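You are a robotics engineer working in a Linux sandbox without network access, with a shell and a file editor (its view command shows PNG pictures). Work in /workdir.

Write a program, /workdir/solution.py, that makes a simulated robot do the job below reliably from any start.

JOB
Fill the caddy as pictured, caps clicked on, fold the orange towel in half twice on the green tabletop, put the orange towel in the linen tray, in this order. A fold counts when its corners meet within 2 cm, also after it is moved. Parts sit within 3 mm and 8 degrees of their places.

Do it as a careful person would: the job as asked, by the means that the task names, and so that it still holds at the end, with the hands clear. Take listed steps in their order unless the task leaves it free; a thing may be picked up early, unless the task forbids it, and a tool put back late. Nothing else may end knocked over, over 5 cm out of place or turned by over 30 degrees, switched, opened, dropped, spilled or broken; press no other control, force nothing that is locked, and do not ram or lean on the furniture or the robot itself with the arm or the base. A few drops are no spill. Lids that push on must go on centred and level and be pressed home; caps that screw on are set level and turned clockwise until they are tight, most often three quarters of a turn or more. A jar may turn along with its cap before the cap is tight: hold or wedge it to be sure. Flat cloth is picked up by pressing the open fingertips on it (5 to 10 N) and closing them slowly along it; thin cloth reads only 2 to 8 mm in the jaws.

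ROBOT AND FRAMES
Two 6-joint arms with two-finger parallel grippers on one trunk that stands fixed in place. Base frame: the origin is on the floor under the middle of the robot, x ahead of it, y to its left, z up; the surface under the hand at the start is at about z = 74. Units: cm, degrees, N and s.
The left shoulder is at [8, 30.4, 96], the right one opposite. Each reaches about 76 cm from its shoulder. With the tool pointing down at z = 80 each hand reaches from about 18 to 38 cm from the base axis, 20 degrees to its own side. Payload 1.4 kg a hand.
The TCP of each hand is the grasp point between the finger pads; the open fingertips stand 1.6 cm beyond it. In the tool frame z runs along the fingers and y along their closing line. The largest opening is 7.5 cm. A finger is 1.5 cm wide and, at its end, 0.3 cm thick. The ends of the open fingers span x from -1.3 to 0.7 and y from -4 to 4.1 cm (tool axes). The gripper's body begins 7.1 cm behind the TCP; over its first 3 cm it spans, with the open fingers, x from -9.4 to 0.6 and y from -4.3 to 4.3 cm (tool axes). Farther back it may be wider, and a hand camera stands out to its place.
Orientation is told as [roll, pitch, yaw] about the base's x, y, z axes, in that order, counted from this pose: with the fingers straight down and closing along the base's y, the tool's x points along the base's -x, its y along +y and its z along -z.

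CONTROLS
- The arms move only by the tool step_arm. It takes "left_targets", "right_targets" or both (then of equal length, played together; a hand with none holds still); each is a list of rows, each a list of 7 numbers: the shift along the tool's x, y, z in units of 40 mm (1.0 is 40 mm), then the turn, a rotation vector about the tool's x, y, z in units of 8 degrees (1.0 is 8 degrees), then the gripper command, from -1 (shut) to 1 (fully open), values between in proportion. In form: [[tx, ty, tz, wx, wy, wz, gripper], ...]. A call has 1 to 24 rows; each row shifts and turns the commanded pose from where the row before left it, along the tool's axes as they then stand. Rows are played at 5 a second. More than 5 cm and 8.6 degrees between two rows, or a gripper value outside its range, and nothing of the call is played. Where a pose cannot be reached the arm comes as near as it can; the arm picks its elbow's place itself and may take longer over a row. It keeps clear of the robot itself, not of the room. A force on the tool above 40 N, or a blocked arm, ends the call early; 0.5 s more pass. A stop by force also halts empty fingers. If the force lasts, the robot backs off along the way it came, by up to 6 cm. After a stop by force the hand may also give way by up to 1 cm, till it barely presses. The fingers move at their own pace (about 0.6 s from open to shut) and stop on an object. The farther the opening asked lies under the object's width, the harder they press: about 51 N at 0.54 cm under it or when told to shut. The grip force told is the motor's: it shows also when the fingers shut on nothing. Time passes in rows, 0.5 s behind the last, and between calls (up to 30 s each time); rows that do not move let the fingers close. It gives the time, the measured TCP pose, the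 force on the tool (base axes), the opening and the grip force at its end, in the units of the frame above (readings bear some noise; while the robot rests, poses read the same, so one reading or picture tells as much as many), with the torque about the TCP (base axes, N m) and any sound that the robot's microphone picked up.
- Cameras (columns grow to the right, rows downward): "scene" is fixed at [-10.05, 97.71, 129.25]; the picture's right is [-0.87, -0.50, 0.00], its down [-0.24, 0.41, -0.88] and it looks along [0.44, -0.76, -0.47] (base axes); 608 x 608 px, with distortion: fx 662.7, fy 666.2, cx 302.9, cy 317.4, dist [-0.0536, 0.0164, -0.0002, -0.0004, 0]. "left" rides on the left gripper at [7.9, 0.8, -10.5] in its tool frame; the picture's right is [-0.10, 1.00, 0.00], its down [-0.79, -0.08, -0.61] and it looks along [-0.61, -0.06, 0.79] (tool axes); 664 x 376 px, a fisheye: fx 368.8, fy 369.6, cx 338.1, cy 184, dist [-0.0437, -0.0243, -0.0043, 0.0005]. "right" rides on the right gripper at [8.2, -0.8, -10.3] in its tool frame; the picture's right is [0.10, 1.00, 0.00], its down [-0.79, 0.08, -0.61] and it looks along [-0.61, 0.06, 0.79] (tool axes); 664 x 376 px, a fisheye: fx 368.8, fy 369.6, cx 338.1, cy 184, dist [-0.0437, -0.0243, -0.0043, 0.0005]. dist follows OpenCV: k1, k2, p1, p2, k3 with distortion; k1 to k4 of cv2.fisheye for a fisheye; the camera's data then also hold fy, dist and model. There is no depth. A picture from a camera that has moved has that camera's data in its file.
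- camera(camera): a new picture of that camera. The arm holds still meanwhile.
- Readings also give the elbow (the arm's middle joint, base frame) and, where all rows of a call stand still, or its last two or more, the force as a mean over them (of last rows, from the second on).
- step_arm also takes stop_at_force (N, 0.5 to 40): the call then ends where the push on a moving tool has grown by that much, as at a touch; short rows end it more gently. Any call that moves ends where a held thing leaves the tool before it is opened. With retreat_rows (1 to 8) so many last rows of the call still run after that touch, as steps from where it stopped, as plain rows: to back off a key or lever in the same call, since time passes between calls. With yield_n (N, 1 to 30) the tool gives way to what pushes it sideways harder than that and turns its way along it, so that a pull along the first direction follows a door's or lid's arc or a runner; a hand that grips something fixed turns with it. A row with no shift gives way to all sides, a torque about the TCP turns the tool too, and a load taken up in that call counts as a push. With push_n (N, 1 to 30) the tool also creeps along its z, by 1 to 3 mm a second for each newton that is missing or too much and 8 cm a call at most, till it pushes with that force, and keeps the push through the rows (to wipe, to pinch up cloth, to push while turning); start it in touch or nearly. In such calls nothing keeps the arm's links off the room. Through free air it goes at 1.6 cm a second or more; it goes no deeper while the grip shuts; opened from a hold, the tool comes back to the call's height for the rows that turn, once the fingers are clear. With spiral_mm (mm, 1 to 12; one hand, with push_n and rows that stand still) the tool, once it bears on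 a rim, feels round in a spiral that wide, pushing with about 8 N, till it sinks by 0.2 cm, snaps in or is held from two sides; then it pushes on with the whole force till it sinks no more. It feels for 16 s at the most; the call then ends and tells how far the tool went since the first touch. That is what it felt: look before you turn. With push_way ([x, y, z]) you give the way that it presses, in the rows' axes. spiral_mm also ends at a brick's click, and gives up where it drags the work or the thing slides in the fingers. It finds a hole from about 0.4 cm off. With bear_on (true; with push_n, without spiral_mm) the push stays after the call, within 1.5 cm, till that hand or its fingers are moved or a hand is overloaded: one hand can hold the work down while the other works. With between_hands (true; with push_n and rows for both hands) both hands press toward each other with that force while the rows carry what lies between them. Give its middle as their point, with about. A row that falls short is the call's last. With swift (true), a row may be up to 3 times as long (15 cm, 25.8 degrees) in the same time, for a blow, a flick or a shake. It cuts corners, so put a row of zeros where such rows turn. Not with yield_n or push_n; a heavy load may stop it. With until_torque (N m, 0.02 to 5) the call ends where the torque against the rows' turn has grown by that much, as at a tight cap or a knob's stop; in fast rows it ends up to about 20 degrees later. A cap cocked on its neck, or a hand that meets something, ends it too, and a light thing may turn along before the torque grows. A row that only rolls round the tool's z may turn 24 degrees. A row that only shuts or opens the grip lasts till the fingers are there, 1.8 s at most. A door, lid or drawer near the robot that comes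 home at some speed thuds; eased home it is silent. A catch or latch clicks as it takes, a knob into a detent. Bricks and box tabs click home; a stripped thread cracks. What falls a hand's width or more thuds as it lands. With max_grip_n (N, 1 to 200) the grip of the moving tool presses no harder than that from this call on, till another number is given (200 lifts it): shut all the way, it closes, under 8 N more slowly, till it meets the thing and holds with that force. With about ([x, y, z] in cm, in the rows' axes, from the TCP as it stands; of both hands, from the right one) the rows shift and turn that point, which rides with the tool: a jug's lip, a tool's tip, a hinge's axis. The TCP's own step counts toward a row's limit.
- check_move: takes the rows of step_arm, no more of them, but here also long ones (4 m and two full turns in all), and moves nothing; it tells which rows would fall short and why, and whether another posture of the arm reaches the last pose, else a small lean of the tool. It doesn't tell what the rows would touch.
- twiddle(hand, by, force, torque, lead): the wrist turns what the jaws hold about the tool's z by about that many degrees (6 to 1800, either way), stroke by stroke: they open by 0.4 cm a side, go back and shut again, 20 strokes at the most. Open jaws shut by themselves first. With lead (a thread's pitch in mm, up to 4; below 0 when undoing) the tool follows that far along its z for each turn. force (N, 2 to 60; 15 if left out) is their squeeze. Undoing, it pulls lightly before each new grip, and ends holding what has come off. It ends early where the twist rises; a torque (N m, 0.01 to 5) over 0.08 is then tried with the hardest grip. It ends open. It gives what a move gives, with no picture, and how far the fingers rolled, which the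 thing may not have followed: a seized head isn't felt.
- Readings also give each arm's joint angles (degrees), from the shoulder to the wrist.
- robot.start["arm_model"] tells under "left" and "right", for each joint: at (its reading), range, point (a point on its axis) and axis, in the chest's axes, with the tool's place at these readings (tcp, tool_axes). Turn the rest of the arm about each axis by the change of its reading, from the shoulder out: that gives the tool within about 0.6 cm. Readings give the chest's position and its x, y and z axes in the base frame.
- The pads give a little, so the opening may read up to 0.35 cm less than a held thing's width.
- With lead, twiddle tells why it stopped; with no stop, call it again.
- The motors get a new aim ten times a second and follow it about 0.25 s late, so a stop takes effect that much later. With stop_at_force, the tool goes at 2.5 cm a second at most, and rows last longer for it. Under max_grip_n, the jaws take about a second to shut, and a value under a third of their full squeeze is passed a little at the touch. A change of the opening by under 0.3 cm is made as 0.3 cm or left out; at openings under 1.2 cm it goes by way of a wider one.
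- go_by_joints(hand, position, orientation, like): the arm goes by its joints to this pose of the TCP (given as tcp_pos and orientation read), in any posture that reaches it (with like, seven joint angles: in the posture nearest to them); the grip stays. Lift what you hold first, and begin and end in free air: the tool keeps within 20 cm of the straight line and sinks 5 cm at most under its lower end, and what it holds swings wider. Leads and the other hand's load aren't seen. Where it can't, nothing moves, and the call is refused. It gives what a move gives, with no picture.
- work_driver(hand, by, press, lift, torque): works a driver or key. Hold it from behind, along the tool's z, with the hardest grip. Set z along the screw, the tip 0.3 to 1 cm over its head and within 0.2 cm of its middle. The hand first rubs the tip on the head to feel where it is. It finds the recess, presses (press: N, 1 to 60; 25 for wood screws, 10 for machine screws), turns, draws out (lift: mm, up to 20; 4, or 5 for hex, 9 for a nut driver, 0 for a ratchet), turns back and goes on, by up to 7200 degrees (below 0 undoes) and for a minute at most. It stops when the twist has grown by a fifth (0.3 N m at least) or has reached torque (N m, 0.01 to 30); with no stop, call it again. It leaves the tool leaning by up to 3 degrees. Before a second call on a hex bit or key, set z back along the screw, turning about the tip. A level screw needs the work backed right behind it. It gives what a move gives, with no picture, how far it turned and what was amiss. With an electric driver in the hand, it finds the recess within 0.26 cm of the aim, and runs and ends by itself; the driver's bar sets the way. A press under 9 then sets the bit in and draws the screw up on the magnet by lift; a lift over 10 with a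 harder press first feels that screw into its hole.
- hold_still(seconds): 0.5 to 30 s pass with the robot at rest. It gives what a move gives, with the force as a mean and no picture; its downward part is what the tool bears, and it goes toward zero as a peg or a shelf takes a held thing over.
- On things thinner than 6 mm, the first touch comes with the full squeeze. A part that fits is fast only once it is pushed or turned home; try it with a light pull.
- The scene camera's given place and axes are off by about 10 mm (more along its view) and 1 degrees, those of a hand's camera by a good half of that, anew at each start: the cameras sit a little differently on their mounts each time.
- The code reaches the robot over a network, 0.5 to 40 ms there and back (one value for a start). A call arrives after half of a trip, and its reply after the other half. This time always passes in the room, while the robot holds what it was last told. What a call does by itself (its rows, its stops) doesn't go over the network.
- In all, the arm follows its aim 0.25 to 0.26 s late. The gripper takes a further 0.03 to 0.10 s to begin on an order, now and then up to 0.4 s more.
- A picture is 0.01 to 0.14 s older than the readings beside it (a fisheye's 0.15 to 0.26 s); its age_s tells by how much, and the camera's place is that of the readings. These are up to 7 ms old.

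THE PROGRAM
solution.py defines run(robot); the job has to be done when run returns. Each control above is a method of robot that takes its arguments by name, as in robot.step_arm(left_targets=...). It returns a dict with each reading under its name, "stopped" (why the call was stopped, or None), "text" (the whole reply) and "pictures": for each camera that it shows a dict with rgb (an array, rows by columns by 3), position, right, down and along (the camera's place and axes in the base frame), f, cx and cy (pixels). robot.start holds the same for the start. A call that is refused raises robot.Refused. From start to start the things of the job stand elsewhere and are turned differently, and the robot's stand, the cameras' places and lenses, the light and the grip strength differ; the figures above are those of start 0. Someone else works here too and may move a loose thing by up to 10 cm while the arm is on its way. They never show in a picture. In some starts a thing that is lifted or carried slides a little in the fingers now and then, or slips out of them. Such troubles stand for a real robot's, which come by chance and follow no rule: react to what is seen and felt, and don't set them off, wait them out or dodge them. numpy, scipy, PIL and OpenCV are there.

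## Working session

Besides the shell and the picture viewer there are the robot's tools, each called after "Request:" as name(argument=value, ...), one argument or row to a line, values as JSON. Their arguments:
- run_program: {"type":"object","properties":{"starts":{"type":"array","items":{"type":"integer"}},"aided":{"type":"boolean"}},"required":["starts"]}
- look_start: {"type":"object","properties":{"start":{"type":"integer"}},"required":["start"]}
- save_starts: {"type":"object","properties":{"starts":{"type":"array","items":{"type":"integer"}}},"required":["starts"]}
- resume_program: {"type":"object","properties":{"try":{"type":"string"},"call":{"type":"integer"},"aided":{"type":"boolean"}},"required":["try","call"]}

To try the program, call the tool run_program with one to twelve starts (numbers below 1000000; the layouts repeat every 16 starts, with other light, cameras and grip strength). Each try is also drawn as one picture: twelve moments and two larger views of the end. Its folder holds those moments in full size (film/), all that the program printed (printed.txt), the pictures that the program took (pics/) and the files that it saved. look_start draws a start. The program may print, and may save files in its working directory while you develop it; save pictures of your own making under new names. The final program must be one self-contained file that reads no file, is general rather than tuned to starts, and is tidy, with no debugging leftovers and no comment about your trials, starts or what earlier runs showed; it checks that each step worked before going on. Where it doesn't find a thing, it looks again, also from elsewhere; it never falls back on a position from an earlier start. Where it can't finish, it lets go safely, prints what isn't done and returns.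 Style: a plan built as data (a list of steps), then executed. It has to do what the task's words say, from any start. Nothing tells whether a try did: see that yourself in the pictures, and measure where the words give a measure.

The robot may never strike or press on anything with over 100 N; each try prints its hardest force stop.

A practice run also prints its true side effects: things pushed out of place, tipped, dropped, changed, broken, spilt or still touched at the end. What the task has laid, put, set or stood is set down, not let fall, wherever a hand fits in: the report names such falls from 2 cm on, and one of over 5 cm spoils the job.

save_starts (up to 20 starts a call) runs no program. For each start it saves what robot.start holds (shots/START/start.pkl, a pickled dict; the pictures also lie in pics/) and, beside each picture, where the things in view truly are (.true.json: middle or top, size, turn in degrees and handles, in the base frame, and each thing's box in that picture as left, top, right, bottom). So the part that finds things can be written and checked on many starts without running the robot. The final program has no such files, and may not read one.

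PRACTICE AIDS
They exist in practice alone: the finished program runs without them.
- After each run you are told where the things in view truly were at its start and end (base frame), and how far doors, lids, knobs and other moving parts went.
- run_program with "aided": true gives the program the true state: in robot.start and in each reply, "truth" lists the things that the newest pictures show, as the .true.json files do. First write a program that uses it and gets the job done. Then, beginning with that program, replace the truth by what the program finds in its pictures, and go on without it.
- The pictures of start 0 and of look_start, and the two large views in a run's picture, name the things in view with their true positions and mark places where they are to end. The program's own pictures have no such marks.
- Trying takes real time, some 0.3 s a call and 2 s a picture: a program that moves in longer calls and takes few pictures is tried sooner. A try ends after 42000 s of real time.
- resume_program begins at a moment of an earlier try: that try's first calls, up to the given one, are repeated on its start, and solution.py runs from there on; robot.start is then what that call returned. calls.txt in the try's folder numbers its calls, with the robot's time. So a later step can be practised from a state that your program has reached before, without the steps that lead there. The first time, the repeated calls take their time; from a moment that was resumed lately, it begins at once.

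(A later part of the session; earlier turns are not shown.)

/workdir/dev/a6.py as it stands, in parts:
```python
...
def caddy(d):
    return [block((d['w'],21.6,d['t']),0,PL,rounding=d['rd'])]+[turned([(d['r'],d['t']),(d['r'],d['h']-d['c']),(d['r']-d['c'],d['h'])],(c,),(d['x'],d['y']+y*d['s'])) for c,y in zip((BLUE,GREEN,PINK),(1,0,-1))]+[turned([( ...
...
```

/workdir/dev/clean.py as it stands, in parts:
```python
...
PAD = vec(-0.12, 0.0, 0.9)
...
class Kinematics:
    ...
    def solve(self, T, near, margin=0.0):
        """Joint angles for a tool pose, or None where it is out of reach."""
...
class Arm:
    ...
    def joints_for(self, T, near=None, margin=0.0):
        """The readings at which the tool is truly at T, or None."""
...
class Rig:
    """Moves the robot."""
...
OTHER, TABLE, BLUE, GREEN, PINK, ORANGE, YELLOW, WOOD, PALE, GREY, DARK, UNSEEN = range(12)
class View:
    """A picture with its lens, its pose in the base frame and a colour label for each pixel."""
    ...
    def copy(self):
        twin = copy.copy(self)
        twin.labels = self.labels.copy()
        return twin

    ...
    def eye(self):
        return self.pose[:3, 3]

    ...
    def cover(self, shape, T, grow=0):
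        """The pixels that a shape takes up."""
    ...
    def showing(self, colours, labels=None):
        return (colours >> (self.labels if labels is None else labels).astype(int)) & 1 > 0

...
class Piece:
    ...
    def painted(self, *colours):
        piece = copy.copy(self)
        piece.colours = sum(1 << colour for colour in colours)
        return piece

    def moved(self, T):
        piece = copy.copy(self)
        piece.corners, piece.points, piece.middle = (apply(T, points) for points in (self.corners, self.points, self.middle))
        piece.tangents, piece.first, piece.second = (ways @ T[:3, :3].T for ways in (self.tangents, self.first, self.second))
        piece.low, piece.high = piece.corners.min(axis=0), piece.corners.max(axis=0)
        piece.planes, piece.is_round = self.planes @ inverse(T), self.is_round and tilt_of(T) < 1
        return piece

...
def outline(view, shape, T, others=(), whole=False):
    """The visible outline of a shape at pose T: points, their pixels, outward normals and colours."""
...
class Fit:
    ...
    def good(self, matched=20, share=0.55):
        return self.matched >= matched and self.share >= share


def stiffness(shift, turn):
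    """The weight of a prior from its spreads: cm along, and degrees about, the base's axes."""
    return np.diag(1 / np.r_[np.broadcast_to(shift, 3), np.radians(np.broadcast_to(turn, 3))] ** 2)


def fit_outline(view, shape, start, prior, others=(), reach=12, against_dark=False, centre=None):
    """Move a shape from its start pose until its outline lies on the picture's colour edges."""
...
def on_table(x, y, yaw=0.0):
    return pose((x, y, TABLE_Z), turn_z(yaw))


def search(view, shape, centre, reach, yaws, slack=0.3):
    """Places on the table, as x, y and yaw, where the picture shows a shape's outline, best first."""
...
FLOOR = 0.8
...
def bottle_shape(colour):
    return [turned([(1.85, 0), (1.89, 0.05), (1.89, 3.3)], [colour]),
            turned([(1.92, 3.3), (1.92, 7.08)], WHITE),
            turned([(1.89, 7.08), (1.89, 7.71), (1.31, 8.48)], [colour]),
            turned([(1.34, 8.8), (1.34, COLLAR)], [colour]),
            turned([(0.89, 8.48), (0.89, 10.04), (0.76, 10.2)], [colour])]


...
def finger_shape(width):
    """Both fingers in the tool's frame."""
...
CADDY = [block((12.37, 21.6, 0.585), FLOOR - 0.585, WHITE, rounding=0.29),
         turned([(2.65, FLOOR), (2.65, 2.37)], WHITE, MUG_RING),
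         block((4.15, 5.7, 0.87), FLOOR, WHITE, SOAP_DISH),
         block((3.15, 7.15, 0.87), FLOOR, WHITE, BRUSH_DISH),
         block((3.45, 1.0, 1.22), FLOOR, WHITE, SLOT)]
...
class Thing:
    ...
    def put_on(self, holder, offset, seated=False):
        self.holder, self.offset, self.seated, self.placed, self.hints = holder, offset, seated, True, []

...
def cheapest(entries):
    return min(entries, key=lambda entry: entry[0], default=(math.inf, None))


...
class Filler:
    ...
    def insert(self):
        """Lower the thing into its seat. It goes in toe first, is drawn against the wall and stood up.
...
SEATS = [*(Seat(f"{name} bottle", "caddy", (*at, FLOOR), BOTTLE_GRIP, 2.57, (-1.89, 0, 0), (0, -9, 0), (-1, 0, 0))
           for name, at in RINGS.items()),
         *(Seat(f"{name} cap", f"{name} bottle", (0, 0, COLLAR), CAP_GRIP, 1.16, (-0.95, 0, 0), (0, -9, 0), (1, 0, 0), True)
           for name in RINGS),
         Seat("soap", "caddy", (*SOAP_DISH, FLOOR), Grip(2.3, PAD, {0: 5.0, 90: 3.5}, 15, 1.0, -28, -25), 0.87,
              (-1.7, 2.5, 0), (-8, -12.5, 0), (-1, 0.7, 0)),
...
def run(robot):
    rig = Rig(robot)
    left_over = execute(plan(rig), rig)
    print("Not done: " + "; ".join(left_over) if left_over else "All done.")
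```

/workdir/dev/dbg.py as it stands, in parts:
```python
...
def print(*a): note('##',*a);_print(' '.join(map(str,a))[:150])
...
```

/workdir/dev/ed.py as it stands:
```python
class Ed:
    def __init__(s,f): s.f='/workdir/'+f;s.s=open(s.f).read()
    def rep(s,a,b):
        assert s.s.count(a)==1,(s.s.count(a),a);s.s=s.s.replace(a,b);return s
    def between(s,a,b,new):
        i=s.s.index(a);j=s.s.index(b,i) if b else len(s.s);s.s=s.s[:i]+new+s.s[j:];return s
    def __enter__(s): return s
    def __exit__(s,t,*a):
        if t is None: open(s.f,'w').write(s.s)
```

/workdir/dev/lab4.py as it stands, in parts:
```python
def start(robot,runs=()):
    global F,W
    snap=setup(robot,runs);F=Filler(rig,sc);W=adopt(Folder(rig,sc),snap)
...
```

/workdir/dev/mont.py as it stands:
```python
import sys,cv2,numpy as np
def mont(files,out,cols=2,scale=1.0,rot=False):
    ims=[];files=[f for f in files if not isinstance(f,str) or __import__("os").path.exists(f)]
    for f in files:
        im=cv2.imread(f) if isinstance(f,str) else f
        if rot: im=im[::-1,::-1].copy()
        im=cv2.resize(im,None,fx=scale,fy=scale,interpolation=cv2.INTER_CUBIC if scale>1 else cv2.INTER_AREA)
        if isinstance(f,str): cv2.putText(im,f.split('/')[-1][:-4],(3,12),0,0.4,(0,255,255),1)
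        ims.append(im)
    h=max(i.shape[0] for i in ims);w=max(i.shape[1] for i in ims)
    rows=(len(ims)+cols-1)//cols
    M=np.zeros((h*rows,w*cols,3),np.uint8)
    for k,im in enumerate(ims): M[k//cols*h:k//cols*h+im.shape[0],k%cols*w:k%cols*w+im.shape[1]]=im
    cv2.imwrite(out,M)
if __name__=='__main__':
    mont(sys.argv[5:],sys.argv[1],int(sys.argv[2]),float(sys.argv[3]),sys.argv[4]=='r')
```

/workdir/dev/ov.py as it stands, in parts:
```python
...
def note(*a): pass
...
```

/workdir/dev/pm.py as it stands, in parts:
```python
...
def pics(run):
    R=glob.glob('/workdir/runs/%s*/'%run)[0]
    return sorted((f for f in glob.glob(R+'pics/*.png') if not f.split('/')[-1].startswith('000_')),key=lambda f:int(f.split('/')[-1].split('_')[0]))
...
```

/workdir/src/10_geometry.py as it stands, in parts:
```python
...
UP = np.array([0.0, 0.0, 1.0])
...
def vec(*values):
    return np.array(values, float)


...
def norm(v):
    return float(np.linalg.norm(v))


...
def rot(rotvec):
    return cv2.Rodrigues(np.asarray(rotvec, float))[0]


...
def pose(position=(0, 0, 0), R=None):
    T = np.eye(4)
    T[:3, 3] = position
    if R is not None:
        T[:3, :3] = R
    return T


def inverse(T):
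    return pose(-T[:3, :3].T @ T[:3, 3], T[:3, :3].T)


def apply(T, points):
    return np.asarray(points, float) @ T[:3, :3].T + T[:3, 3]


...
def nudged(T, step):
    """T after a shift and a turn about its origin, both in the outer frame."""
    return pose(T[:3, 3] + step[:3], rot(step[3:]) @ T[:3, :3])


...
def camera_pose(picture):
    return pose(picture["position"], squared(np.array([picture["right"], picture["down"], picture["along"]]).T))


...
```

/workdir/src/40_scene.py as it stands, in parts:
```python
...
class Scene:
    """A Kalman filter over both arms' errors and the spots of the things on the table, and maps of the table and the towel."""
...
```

View /workdir/v/m.png

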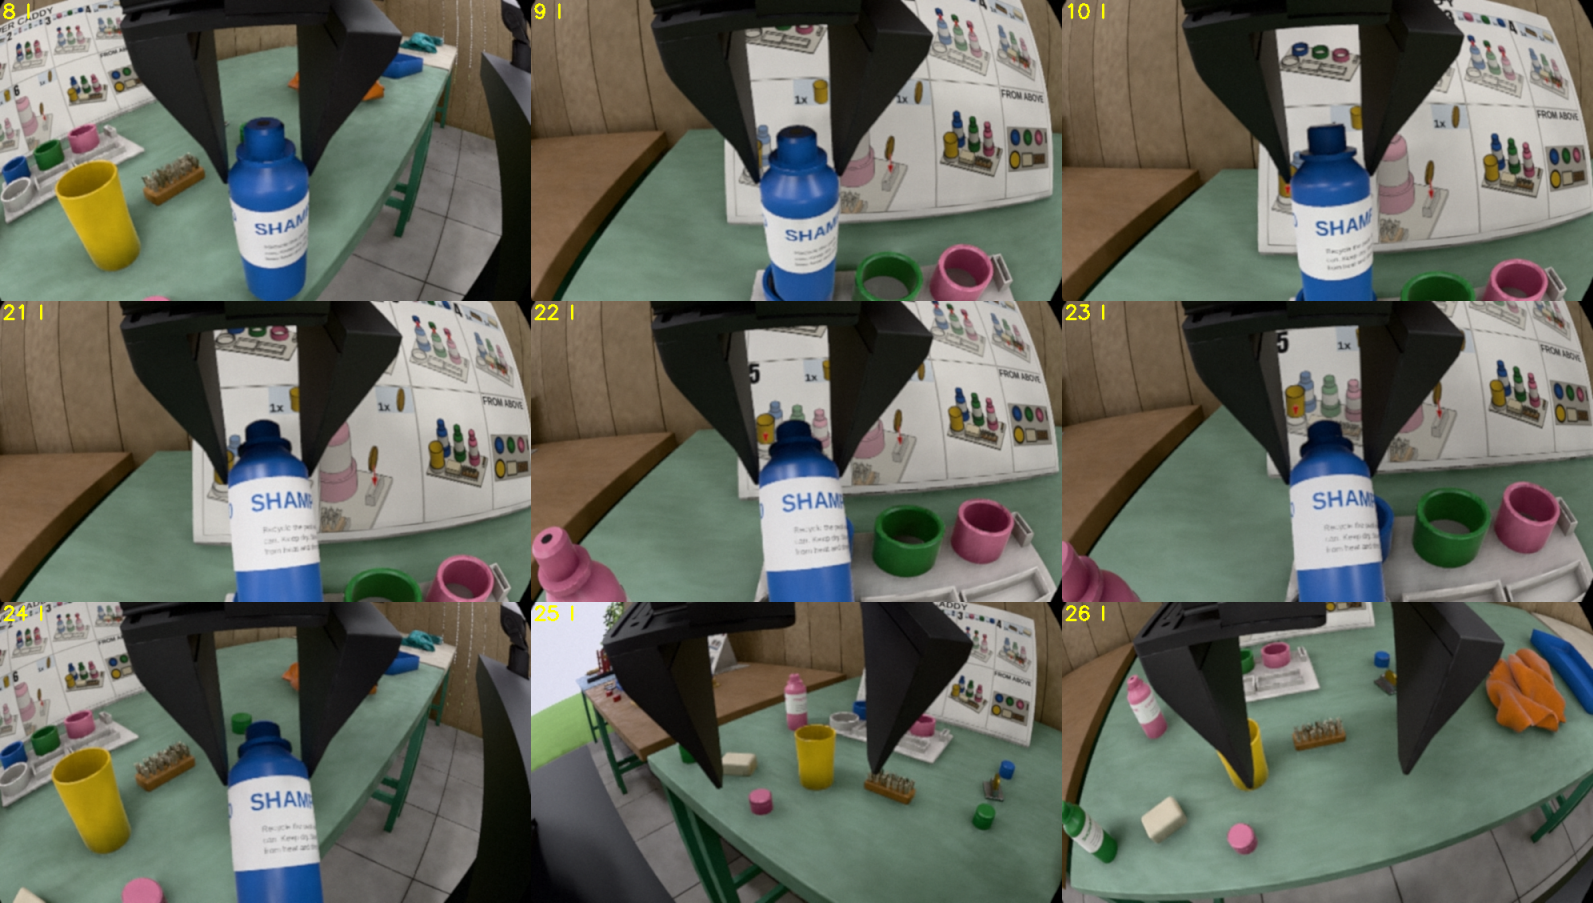

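```bash
cd /workdir && cat dev/pm.py; python3 dev/pm.py 101_start140 6 0.4 55-84 && cp v/m.png v/m140.png; python3 dev/pm.py 101_start148 6 0.4 48-71 && cp v/m.png v/m148.png
```

```text
"""pm.py RUN COLS SCALE i j-k ... : montage of a run's own pictures (by running number, upright)"""
import sys,glob,json,cv2;sys.path.insert(0,'/workdir/dev')
from mont import mont
def pics(run):
    R=glob.glob('/workdir/runs/%s*/'%run)[0]
    return sorted((f for f in glob.glob(R+'pics/*.png') if not f.split('/')[-1].startswith('000_')),key=lambda f:int(f.split('/')[-1].split('_')[0]))
if __name__=='__main__':
    F=pics(sys.argv[1]);ims=[]
    for k in sys.argv[4:]:
        a=list(map(int,k.split('-')))
        for i in range(a[0],a[min(1,len(a)-1)]+1,a[2] if len(a)>2 else 1):
            if i>=len(F): continue
            im=cv2.imread(F[i]);im=im if 'scene' in F[i] else im[::-1,::-1].copy()
            if 'scene' in F[i]: im=cv2.resize(im[130:400,70:547],(664,376))
            cv2.putText(im,'%d %s'%(i,F[i].split('_')[-1][0]),(3,22),0,0.8,(0,255,255),2);ims.append(im)
    mont(ims,'/workdir/v/m.png',int(sys.argv[2]),float(sys.argv[3]));print(len(F))
208
487
```

View /workdir/v/m140.png

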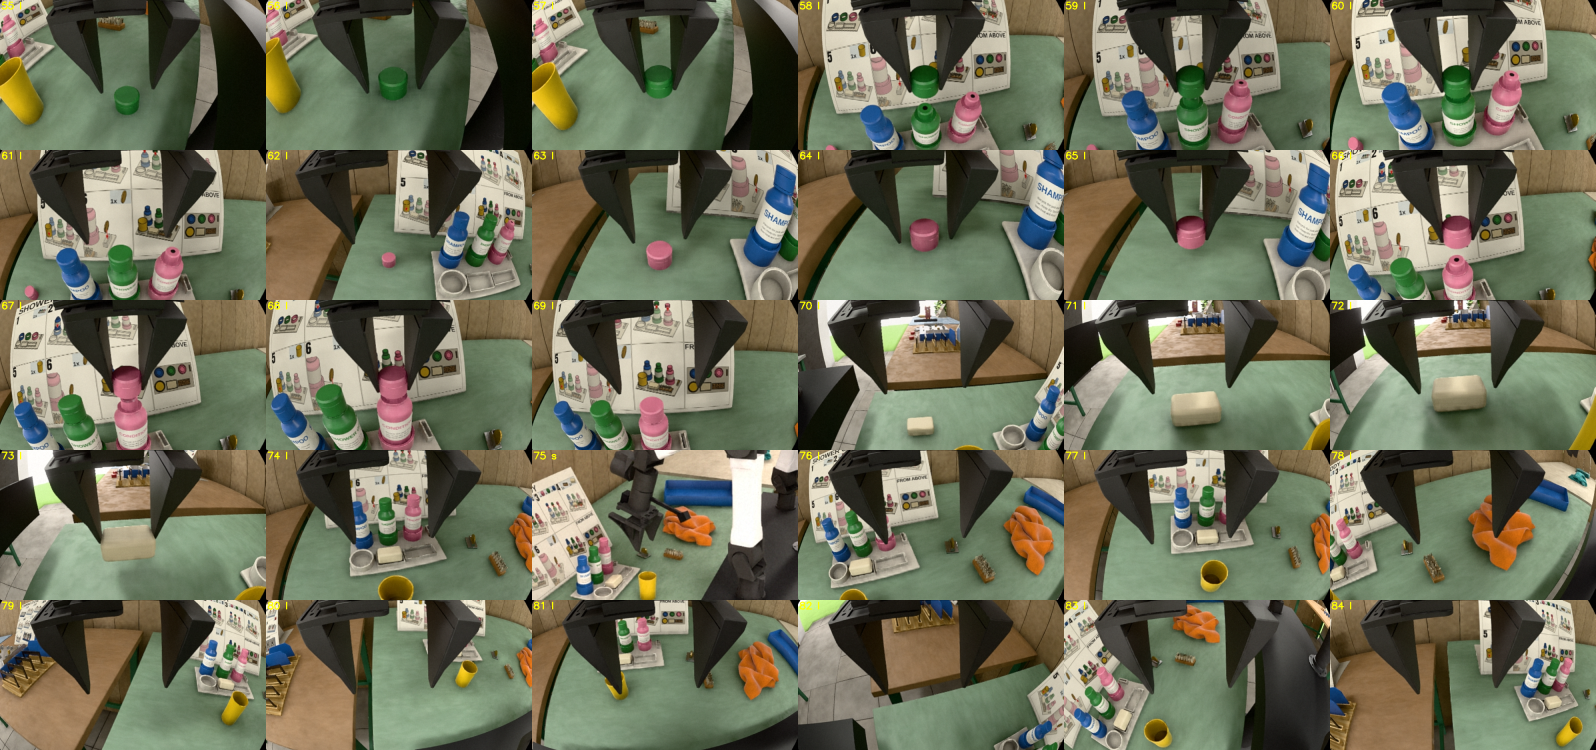

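```bash
cd /workdir && python3 dev/pm.py 101_start148 6 0.4 52-57 && cp v/m.png v/a.png; python3 dev/pm.py 101_start137 6 0.4 60-71 && cp v/m.png v/b.png; python3 dev/pm.py 101_start139 6 0.4 58-87 && cp v/m.png v/c.png; python3 -c "
import cv2,numpy as np
cv2.imwrite('v/m.png',np.vstack([cv2.imread('v/%s.png'%k) for k in 'abc']))"
```

```text
487
219
265
```

View /workdir/v/m.png

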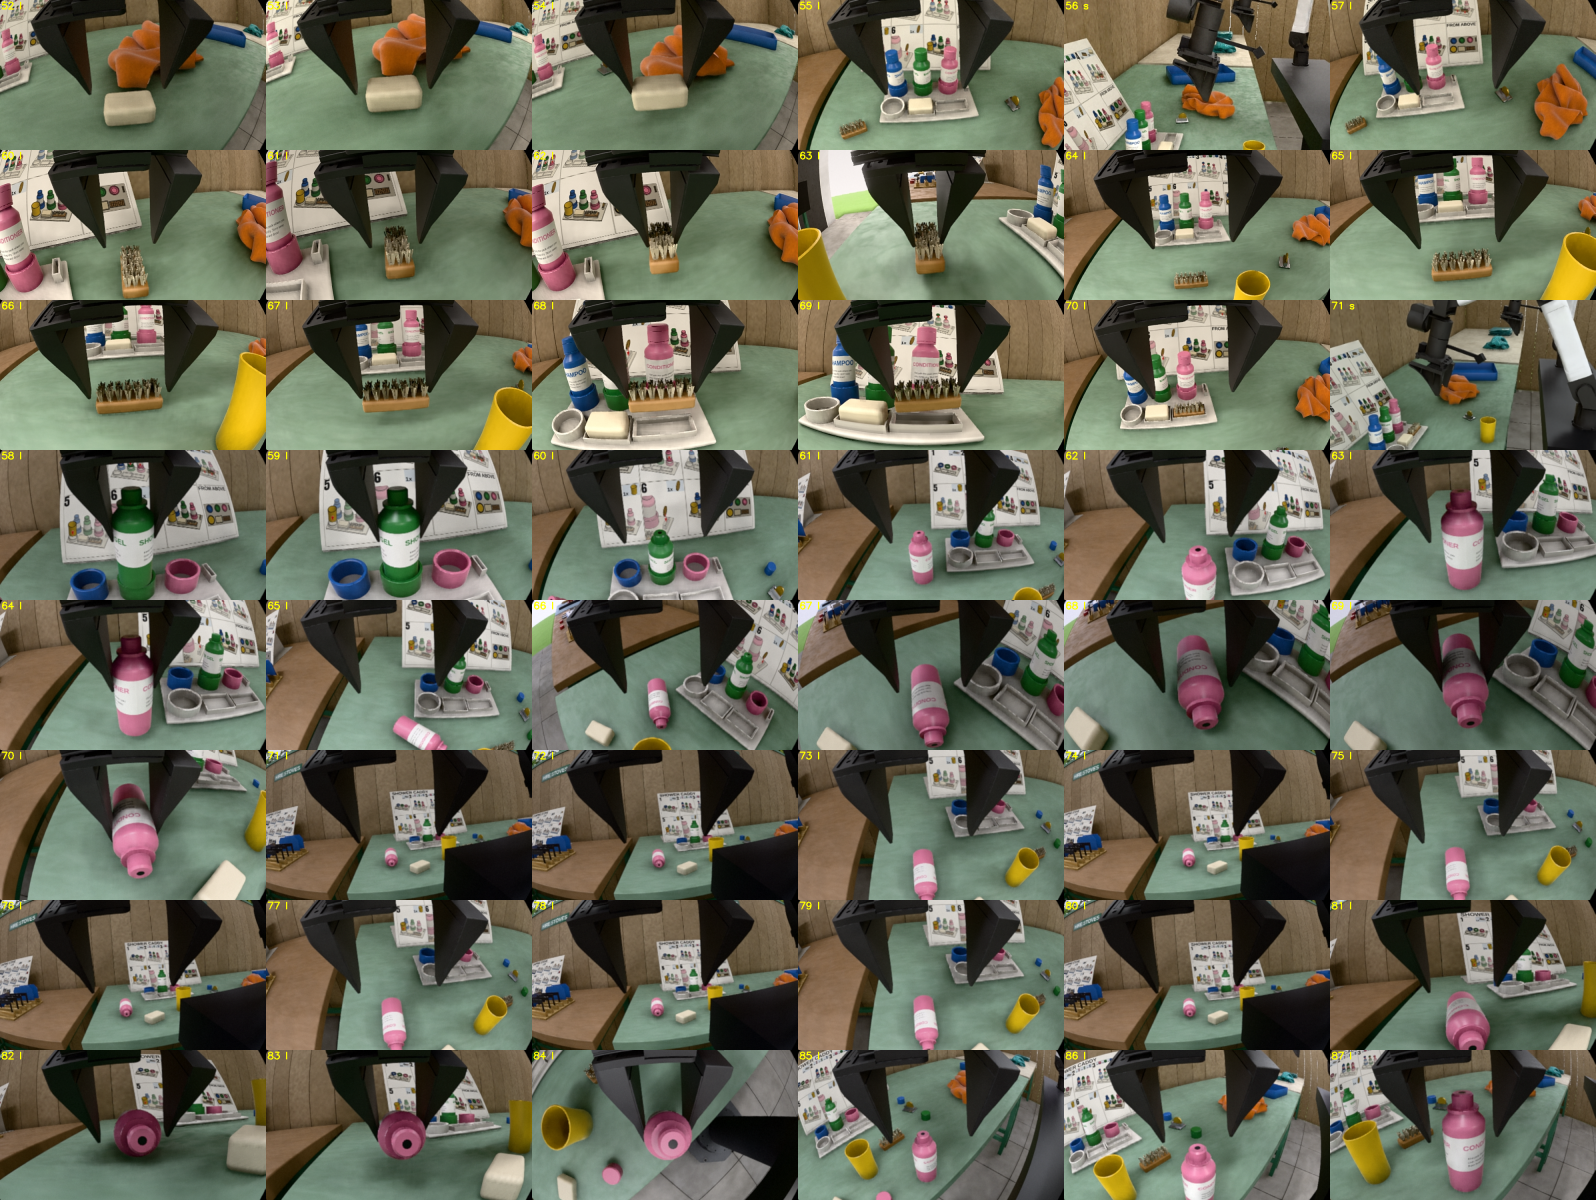

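```bash
cd /workdir && cat > dev/q1.py <<'P'
import sys,json;sys.path.insert(0,'/workdir/dev')
from ov import *
from pm import pics
def load(f):
    d=json.load(open(f[:-4]+'.json'));d['rgb']=cv2.imread(f)[...,::-1];return View(d)
MOUNT=camera_pose(dict(position=[7.9,0.8,-10.5],right=[-0.10,1,0],down=[-0.79,-0.08,-0.61],along=[-0.61,-0.06,0.79]))
def draw(v,items):
    im=np.ascontiguousarray(v.rgb[...,::-1].astype(np.uint8))
    for shape,T,c in items:
        for x in outline(v,shape,T)[1]: cv2.circle(im,tuple(np.rint(x*16).astype(int)),12,c,-1,cv2.LINE_AA,4)
    return im[::-1,::-1].copy()
if __name__=='__main__':
    F=pics('101_start139');shape=bottle_shape(BLUE);fingers=finger_shape(3.7);off=None;ims=[]
    for i in range(8,25):
        v=load(F[i])
        if off is None:
            tool=fit_outline(v,fingers,v.pose@inverse(MOUNT),stiffness(.6,1),reach=40,against_dark=True).pose;mount=inverse(tool)@v.pose
            off=inverse(tool)@pose(apply(tool,PAD)-6.6*UP)
        tool=v.pose@inverse(mount)
        v.labels[v.cover(fingers,tool,5)&v.showing(1<<DARK|1<<GREY)]=UNSEEN;v.labels[v.cover(fingers,tool,1)]=UNSEEN
        axes=np.kron(np.eye(2),tool[:3,:3]);prior=axes@stiffness((0.3,0.1,0.3),(1.5,4,2))@axes.T
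        about=apply(inverse(off),PAD);sh=[p.moved(pose(-about)) for p in shape];res=[]
        for a in (0,-12,12,-24,24,-36,36):
            T=tool@pose(PAD,rot((0,math.radians(a),0)))@pose(-PAD)@off
            f=fit_outline(v,sh,T@pose(about),prior,reach=12);o=inverse(tool)@f.pose@pose(-about)
            res.append((f.matched,f.share,math.degrees(math.atan2(o[0,2],-o[2,2])),o))
        print(i,' | '.join('%3d %.2f %5.1f'%r[:3] for r in res))
        off=max(res,key=lambda r:r[0]*r[1])[3];ims.append(draw(v,[(shape,tool@off,(0,0,255))]))
    mont(ims[:4]+ims[-4:],'/workdir/v/m.png',4,0.6)
P
python3 dev/q1.py; cat dev/res.py; grep -h -E "took|peck" runs/100_start1*/log.txt | cut -c1-150 | head -24
```

```text
8  17 0.13 -29.3 |  21 0.16 -23.0 |  17 0.12 -37.2 |   5 0.05  -4.0 |  11 0.08 -49.2 |   8 0.08   7.7 |   6 0.05 -63.8
9  10 0.08 -22.2 |   0 0.00 -11.0 |   9 0.07 -30.1 |   5 0.05   0.5 |   4 0.03 -47.4 |  10 0.10  15.9 |   0 0.00 -59.0
10  17 0.15  18.3 |  20 0.29  27.5 |  10 0.09   8.0 |   7 0.18  39.5 |   4 0.03  -6.1 |  12 0.14  48.7 |   0 0.00 -20.1
11  13 0.14  27.0 |   6 0.19  38.7 |  14 0.14  16.5 |   7 0.10  51.7 |   6 0.05   2.4 |   4 0.05  64.7 |   4 0.03  -8.3
12  20 0.18  16.3 |  31 0.37  27.9 |   9 0.08   5.7 |  24 0.37  42.7 |   4 0.03  -7.5 |  16 0.20  49.7 |   4 0.03 -18.8
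13  19 0.23  27.1 |   5 0.14  39.4 |  13 0.13  17.2 |  11 0.19  47.4 |   5 0.04   5.4 |   7 0.09  65.9 |   4 0.03  -6.1
14  28 0.37  27.6 |   7 0.10  39.6 |  17 0.17  14.8 |  18 0.21  49.4 |   6 0.05   3.8 |  10 0.12  65.8 |   3 0.03  -8.5
15  26 0.30  22.4 |   7 0.21  38.5 |  22 0.22  18.2 |   8 0.11  52.5 |   6 0.06   4.4 |   8 0.10  63.9 |   0 0.00  -8.4
16  21 0.32  28.0 |   7 0.19  34.5 |  11 0.11  13.9 |  21 0.36  42.9 |   6 0.05  -0.8 |   8 0.10  59.6 |   0 0.00 -13.6
17  20 0.53  43.2 |   6 0.08  54.9 |   6 0.08  29.2 |   6 0.07  66.4 |  16 0.17  18.0 |  10 0.11  75.6 |   6 0.06   6.4
18  22 0.42  43.2 |   7 0.09  57.0 |   7 0.10  29.2 |   9 0.11  66.2 |  19 0.18  18.8 |   9 0.10  76.4 |   5 0.05   8.6
19  18 0.35  42.7 |   8 0.11  51.5 |   7 0.21  31.5 |   0 0.00  67.2 |  19 0.20  20.9 |   6 0.06  81.9 |   0 0.00   7.2
20   7 0.13  41.5 |   8 0.10  53.2 |   6 0.19  31.3 |   9 0.11  66.0 |  23 0.24  21.1 |   5 0.05  78.4 |   5 0.05   7.9
21  14 0.14  20.7 |   7 0.20  32.6 |   2 0.02   9.2 |  17 0.32  45.4 |   0 0.00  -2.9 |   0 0.00  57.1 |   0 0.00 -14.9
22  14 0.24  43.9 |   0 0.00  57.4 |   7 0.19  33.6 |   0 0.00  69.4 |   9 0.10  25.9 |   0 0.00  81.4 |   5 0.05   8.5
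23  10 0.13  43.1 |   0 0.00  55.9 |   0 0.00  31.9 |   0 0.00  67.9 |   9 0.10  21.5 |   0 0.00  79.9 |   9 0.09   5.2
24  18 0.21  43.1 |  15 0.22  46.0 |   7 0.19  31.7 |   0 0.00  67.1 |  18 0.18  21.9 |   0 0.00  79.1 |   8 0.08   6.4
def resumed(robot,runs):
    class F: start=pickle.load(open('/workdir/shots/0/start.pkl','rb'))
    rig=Rig(F);sc=Scene(rig);rig.robot=robot
    name,pic=next(iter((robot.start.get('pictures') or {0:{'position':0}}).items()))
    allsn=[(norm(vec(*s['pic']['position'])-pic['position']),run,i,s) for run,i in runs for s in [pickle.load(open('/workdir/runs/%s/snaps.pkl'%run,'rb'))[i]]]
    d,run,i,snap=min(allsn,key=lambda e:e[0]);note('resumed',run,i,d)
    n=len(snap['mean']);sc.mean[:n]=snap['mean'];sc.cov[:n,:n]=snap['cov']
    for a in rig.arms: vars(a).update(copy.deepcopy(snap['arms'][a.name]))
    for n,(h,o,pl,se) in snap['things'].items():
        t=sc.things[n];t.holder=None if h is None else sc.things.get(h) or getattr(rig,h);t.offset=o;t.placed=pl;t.seated=se
    if 'bare' in snap: sc.bare=np.unpackbits(snap['bare'])[:sc.bare.size].reshape(sc.bare.shape)>0
    if 'cloth' in snap: sc.cloth=snap['cloth'].astype(float)
    return rig,sc,snap
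  [5 c16] took 3.64 0.36 [  0.08 -30.08  11.46] [  0.   -30.    10.18] [-0.24 -0.06 -0.15]
  [9 c27] peck [0. 0. 0.] seen [0.23 0.11 0.37] 0.5 [-8.8 -2.8 -0.4]
  [13 c38] took 3.64 0.3 [ -0.11 -24.66  10.83] [  0.   -25.    10.23] [-0.17 -0.17 -0.14]
  [17 c48] peck [0. 0. 0.] seen [0.41 0.04 0.95] 0.9 [ 1.4 -0.1 -0.4]
  [21 c59] took 3.64 0.22 [ -0.14 -19.21  -9.64] [  0.   -20.     0.08] [-0.57 -0.04 -0.23]
  [25 c69] peck [0. 0. 0.] seen [ 0.31 -0.08  0.35] 0.6 [-5.1  0.4  0.7]
  [29 c80] took 2.56 0.52 [  0.54 -29.81 -11.34] [ -0.   -30.     9.43] [-0.14 -0.   -0.19]
  [33 c91] peck [0. 0. 0.] seen [0.07 0.04 0.6 ] 0.7 [-5.6 -2.4 -1.3]
  [37 c106] took 2.56 0.27 [ -0.14 -25.5   -3.28] [ -0.   -25.    10.11] [-0.04  0.09 -0.14]
  [41 c117] peck [0. 0. 0.] seen [ 0.47 -0.17  0.4 ] 1.0 [ 0.3  1.1 -0.2]
  [45 c132] took 2.6 0.46 [ -0.19 -25.28  38.45] [ -0.   -25.    -0.05] [ 0.01 -0.07 -0.07]
  [49 c142] peck [0. 0. 0.] seen [0.33 0.02 0.56] 0.7 [2.9 0.6 0.3]
  [54 c160] took 3.48 1.45 [ -8.15 -29.79  28.06] [ -8.   -30.    88.27] [-0.15 -0.02 -0.1 ]
  [58 c170] peck [0. 0. 0.] seen [ 0.08 -0.05  0.24] 0.4 [-5.5 -0.8  1.1]
  [62 c180] took 2.24 1.5 [ -7.63 -29.77 -51.97] [ -8.   -30.    88.29] [-0.01 -0.21  0.06]
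  [66 c191] peck [0. 0. 0.] seen [-0.    0.    0.14] 0.3 [-6.9  1.3  1.3]
  [70 c201] took 4.84 0.05 [  0.07 -19.64  20.12] [ -0.   -20.     9.99] [-0.14  0.03 -0.01]
  [74 c211] peck [0. 0. 0.] seen [ 0.25 -0.06  0.05] 1.4 [-1.8 -0.5  0.8]
  [78 c222] took 0.24 0.69 [  0.17 -14.89 -24.18] [  0.   -40.    -1.66] [-0.08 -0.03 -0.19]
  [82 c233] peck [-0.2  0.   0. ] seen [0.01 0.02 0.22] 25.5 [-2.7 -1.6  1.6]
  [6 c19] took 3.62 0.27 [  0.43 -25.13  11.35] [  0.   -25.     0.03] [-0.03 -0.15 -0.2 ]
  [10 c31] peck [0. 0. 0.] seen [0.15 0.07 0.9 ] 0.8 [ 1.3 -0.4  0.8]
  [14 c42] took 3.62 0.32 [  0.08 -25.07  20.1 ] [ -0.   -25.     0.02] [-0.26  0.09 -0.1 ]
  [18 c52] peck [0. 0. 0.] seen [0.07 0.   0.58] 0.9 [-2.7 -0.4 -1.1]
```

View /workdir/v/m.png

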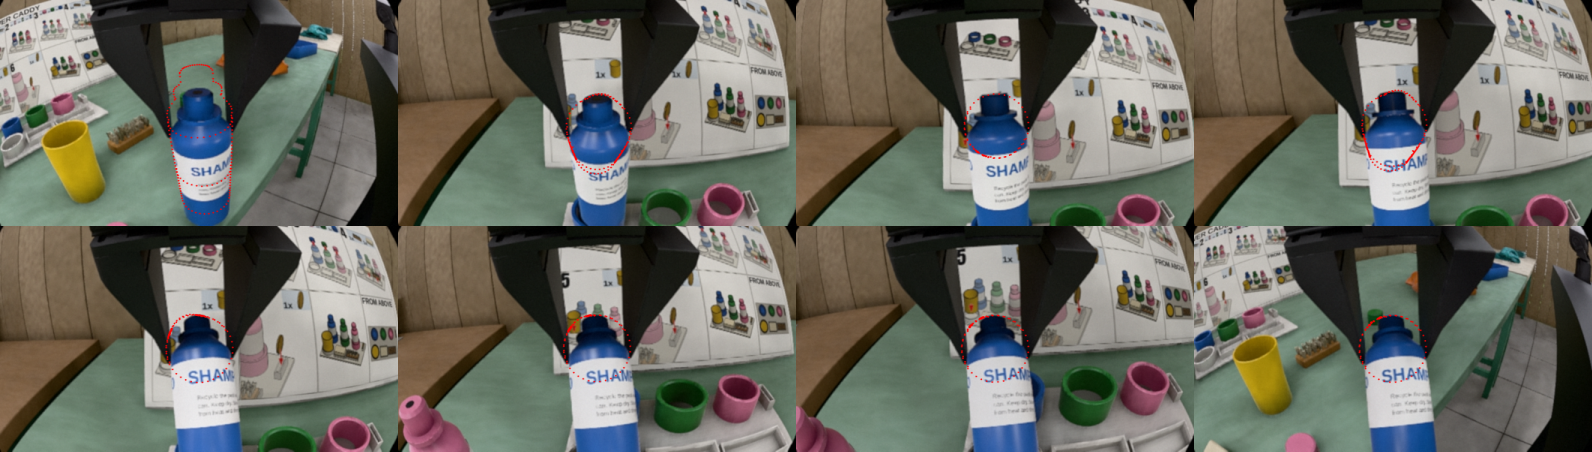

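Request:
save_starts(
  starts=[137,139,140,143,148],
)

```text
shots/137: start.pkl, pics/000_scene.true.json, pics/000_right.true.json, pics/000_left.true.json
shots/139: start.pkl, pics/000_scene.true.json, pics/000_right.true.json, pics/000_left.true.json
shots/140: start.pkl, pics/000_scene.true.json, pics/000_right.true.json, pics/000_left.true.json
shots/143: start.pkl, pics/000_scene.true.json, pics/000_right.true.json, pics/000_left.true.json
shots/148: start.pkl, pics/000_scene.true.json, pics/000_right.true.json, pics/000_left.true.json
```

```bash
cd /workdir && python3 - <<'P'
import sys;sys.path.insert(0,'dev')
from ed import Ed
with Ed('src/40_scene.py') as e:
    e.between("    def refit(self, view, thing, about, prior):",None,'''    def set_off(self, view, thing):
        """The picture, the thing's shape and the things around it, coloured so that it stands out against the caddy."""
        shape, others = list(thing.shape), self.around(view, thing)
        if thing.name == "soap":
            view = copy.copy(view)
            white = view.cover(CADDY, self.caddy.pose(), 3) & view.showing(thing.colours)
            beside = white & ~view.cover(shape, thing.pose(), 10)
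            if beside.sum() > 300:
                plain = white & (cv2.blur(view.creamy, (3, 3)) < np.median(view.creamy[beside]) + 0.2)
                view.labels = np.where(plain, OTHER, view.labels)
            others = [([piece.painted(OTHER) for piece in pieces] if pieces is CADDY else pieces, T) for pieces, T in others]
        if thing.name == "brush":
            shape[1] = shape[1].painted(WOOD, YELLOW, ORANGE, OTHER)
        return view, shape, others

    def refit(self, view, thing, about, prior, guesses=()):
        """The pose of a thing that may be off the table, fitted about one of its points, or None.

        If it is not about where it is expected, the fit starts from some other guesses, and has to be a closer one.
        """
        view, shape, others = self.set_off(view, thing)
        shape = [piece.moved(pose(-about)) for piece in shape]
        for reach in (12, 30):
            fit = fit_outline(view, shape, thing.pose() @ pose(about), prior, others, reach)
            if fit.good(12, 0.55):
                note("near fit", thing.name, fit.matched, round(fit.share, 2))
                return fit.pose @ pose(-about)
        fits = [fit_outline(view, shape, guess @ pose(about), prior / 4, others, 16) for guess in guesses]
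        note("far fits", thing.name, fit.matched, round(fit.share, 2), sorted([(fit.matched, round(float(fit.share), 2)) for fit in fits])[::-1][:5])
        _, fit = cheapest((-fit.matched * fit.share, fit) for fit in fits if fit.good(25, 0.6))
        return fit and fit.pose @ pose(-about)

    def measure_held(self, view, thing):
        """Refit how a thing sits in the fingers, where it may have slid down or swung round. Returns whether it showed."""
        tool, about = view.arm.pose(), apply(inverse(thing.offset), PAD)
        axes = np.kron(np.eye(2), tool[:3, :3])
        prior = axes @ stiffness((0.3, 0.1, 0.3), (1.5, 4, 0.7 if thing.period else 2)) @ axes.T
        guesses = (nudged(thing.pose() @ pose(about), np.r_[0, 0, 0, swing * tool[:3, 1]]) @ pose(-about - slide * UP)
                   for slide in (-0.7, 0, 0.7, 1.4) for swing in np.radians(range(-36, 37, 12)))
        seen = self.refit(view, thing, about, prior, guesses)
        if seen is not None:
            thing.offset = inverse(tool) @ seen
        return seen is not None

    def places_on_caddy(self, view, thing):
        """Poses on the caddy at which a picture roughly shows a thing."""
        (view, shape, _), rise = self.set_off(view, thing), pose((FLOOR + 0.45) * UP)
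        for spot in search(view, [piece.moved(rise) for piece in shape], self.caddy.spot, 12, np.arange(0, thing.period or 1, 10)):
            yield on_table(*spot) @ rise

    def measure_seated(self, view, thing):
        """Refit how a thing sits on another. One that has strayed may lie anywhere on the caddy. Returns whether it showed."""
        if thing.name == "brush" and thing.offset[2, 3] < FLOOR + 0.1:
            wood = view.showing(1 << WOOD | 1 << YELLOW | 1 << ORANGE)
            inside, around = ((wood & view.cover(thing.shape[1:], thing.pose(), grow)).sum() for grow in (3, 25))
            if inside > max(150, 0.9 * around):
                return True
        guesses = self.places_on_caddy(view, thing) if thing.strayed else ()
        seen = self.refit(view, thing, vec(0, 0, thing.height / 2), stiffness(0.25, 5), guesses)
        if seen is not None:
            thing.offset = inverse(thing.holder.pose()) @ seen
        return seen is not None
''')
P
cat > dev/q2.py <<'P'
"""replay a clean run's own pictures through a Scene"""
import sys,json;sys.path.insert(0,'/workdir/dev')
import ov
from ov import *
from pm import pics
from q1 import draw
class Replay:
    def __init__(s,run):
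        s.F=pics(run);s.start=pickle.load(open('/workdir/shots/%s/start.pkl'%run.split('start')[1],'rb'));s.rig=Rig(s);s.sc=Scene(s.rig);s.arm=s.rig.left
    def camera(s,camera): return {'pictures':{camera:s.d}}
    def look(s,i,width=7.5):
        f=s.F[i];s.d=json.load(open(f[:-4]+'.json'));s.d['rgb']=cv2.imread(f)[...,::-1];a=s.arm
        T=camera_pose(s.d)@inverse(a.mount);q=a.joints_for(T,margin=-10);q=a.kin.solve(T,a.q if q is None else q,-5);a.travelled+=norm(q-a.q);a.q=q;a.width=width
        return s.sc.look(a)
    def update(s,i,width=7.5):
        v=s.look(i,width);u=v.copy();s.sc.update(v);u.pose=v.pose;return u
    def seat(s,n):
        for k in SEATS[:n]: s.sc.things[k.thing].put_on(s.sc.things[k.base],pose(k.at),True)
if __name__=='__main__':
    ov.note=lambda *a:print('   ',*a)
    R=Replay('101_start139');sc=R.sc;ims=[]
    for i in (0,1,2,4,5): R.update(i)
    R.update(6,6.2);R.update(7,6.2);t=sc.things['blue bottle'];o=inverse(R.arm.pose())@t.pose();o[1,3]-=apply(o,(0,0,6.6))[1];t.put_on(R.arm,o)
    import time
    for i in range(8,25):
        v=R.look(i,3.65);t0=time.time();ok=sc.measure_held(v,t);o=t.offset;print(i,ok,apply(inverse(o),PAD),round(math.degrees(math.atan2(o[0,2],-o[2,2])),1),apply(inverse(sc.caddy.pose()),t.pose()[:3,3])-SEATS[0].at,round(time.time()-t0,2));ims.append(draw(v,[(t.shape,t.pose(),(0,0,255))]));sc.update(v)
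    mont(ims[:4]+ims[-4:],'/workdir/v/m.png',4,0.6)
P
python3 dev/q2.py
```

```text
    far fits blue bottle 36 0.26 [(112, 0.79), (112, 0.79), (112, 0.79), (111, 0.8), (111, 0.8)]
8 True [ 0.29 -0.27  8.27] -23.0 [-34.41 -12.81   0.25] 0.88
    near fit blue bottle 75 0.68
9 True [ 0.3  -0.25  8.7 ] -23.4 [-0.14 -0.35  3.38] 0.03
    near fit blue bottle 80 0.66
10 True [-0.1   0.08  8.71] -41.3 [-0.59  0.18  2.28] 0.07
    near fit blue bottle 74 0.65
11 True [-0.19  0.12  8.54] -50.5 [-0.32 -0.11  1.84] 0.03
    near fit blue bottle 80 0.69
12 True [-0.13  0.12  8.71] -41.3 [-0.41  0.12  2.45] 0.03
    near fit blue bottle 74 0.69
13 True [-0.16  0.18  8.58] -48.2 [-0.37 -0.18  1.89] 0.03
    near fit blue bottle 71 0.62
14 True [-0.18  0.18  8.74] -40.3 [-0.44  0.12  2.41] 0.03
    near fit blue bottle 68 0.61
15 True [-0.17  0.2   8.47] -51.8 [-0.37 -0.16  1.9 ] 0.03
    near fit blue bottle 78 0.72
16 True [-0.12  0.13  8.62] -41.3 [-0.86  0.    2.58] 0.03
    near fit blue bottle 75 0.66
17 True [-0.23  0.26  8.42] -54.0 [-0.87 -0.29  2.17] 0.03
    near fit blue bottle 79 0.66
18 True [-0.18  0.21  8.43] -51.7 [-2.24 -0.47  2.93] 0.03
    near fit blue bottle 81 0.81
19 True [-0.41  0.4   8.31] -63.0 [-2.11 -0.32  2.67] 0.03
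    near fit blue bottle 81 0.74
20 True [-0.37  0.34  8.35] -58.9 [-3.08 -0.32  3.25] 0.03
    near fit blue bottle 68 0.8
21 True [-0.56  0.52  8.15] -70.9 [-2.87 -0.61  3.18] 0.03
    near fit blue bottle 57 0.85
22 True [-0.49  0.45  8.19] -70.5 [-7.26 -0.12  1.95] 0.03
    near fit blue bottle 63 1.0
23 True [-0.47  0.45  8.17] -72.8 [-6.93 -0.02  1.02] 0.03
    near fit blue bottle 98 0.93
24 True [-0.56  0.51  8.11] -73.6 [-39.82  -8.66   2.95] 0.02
```

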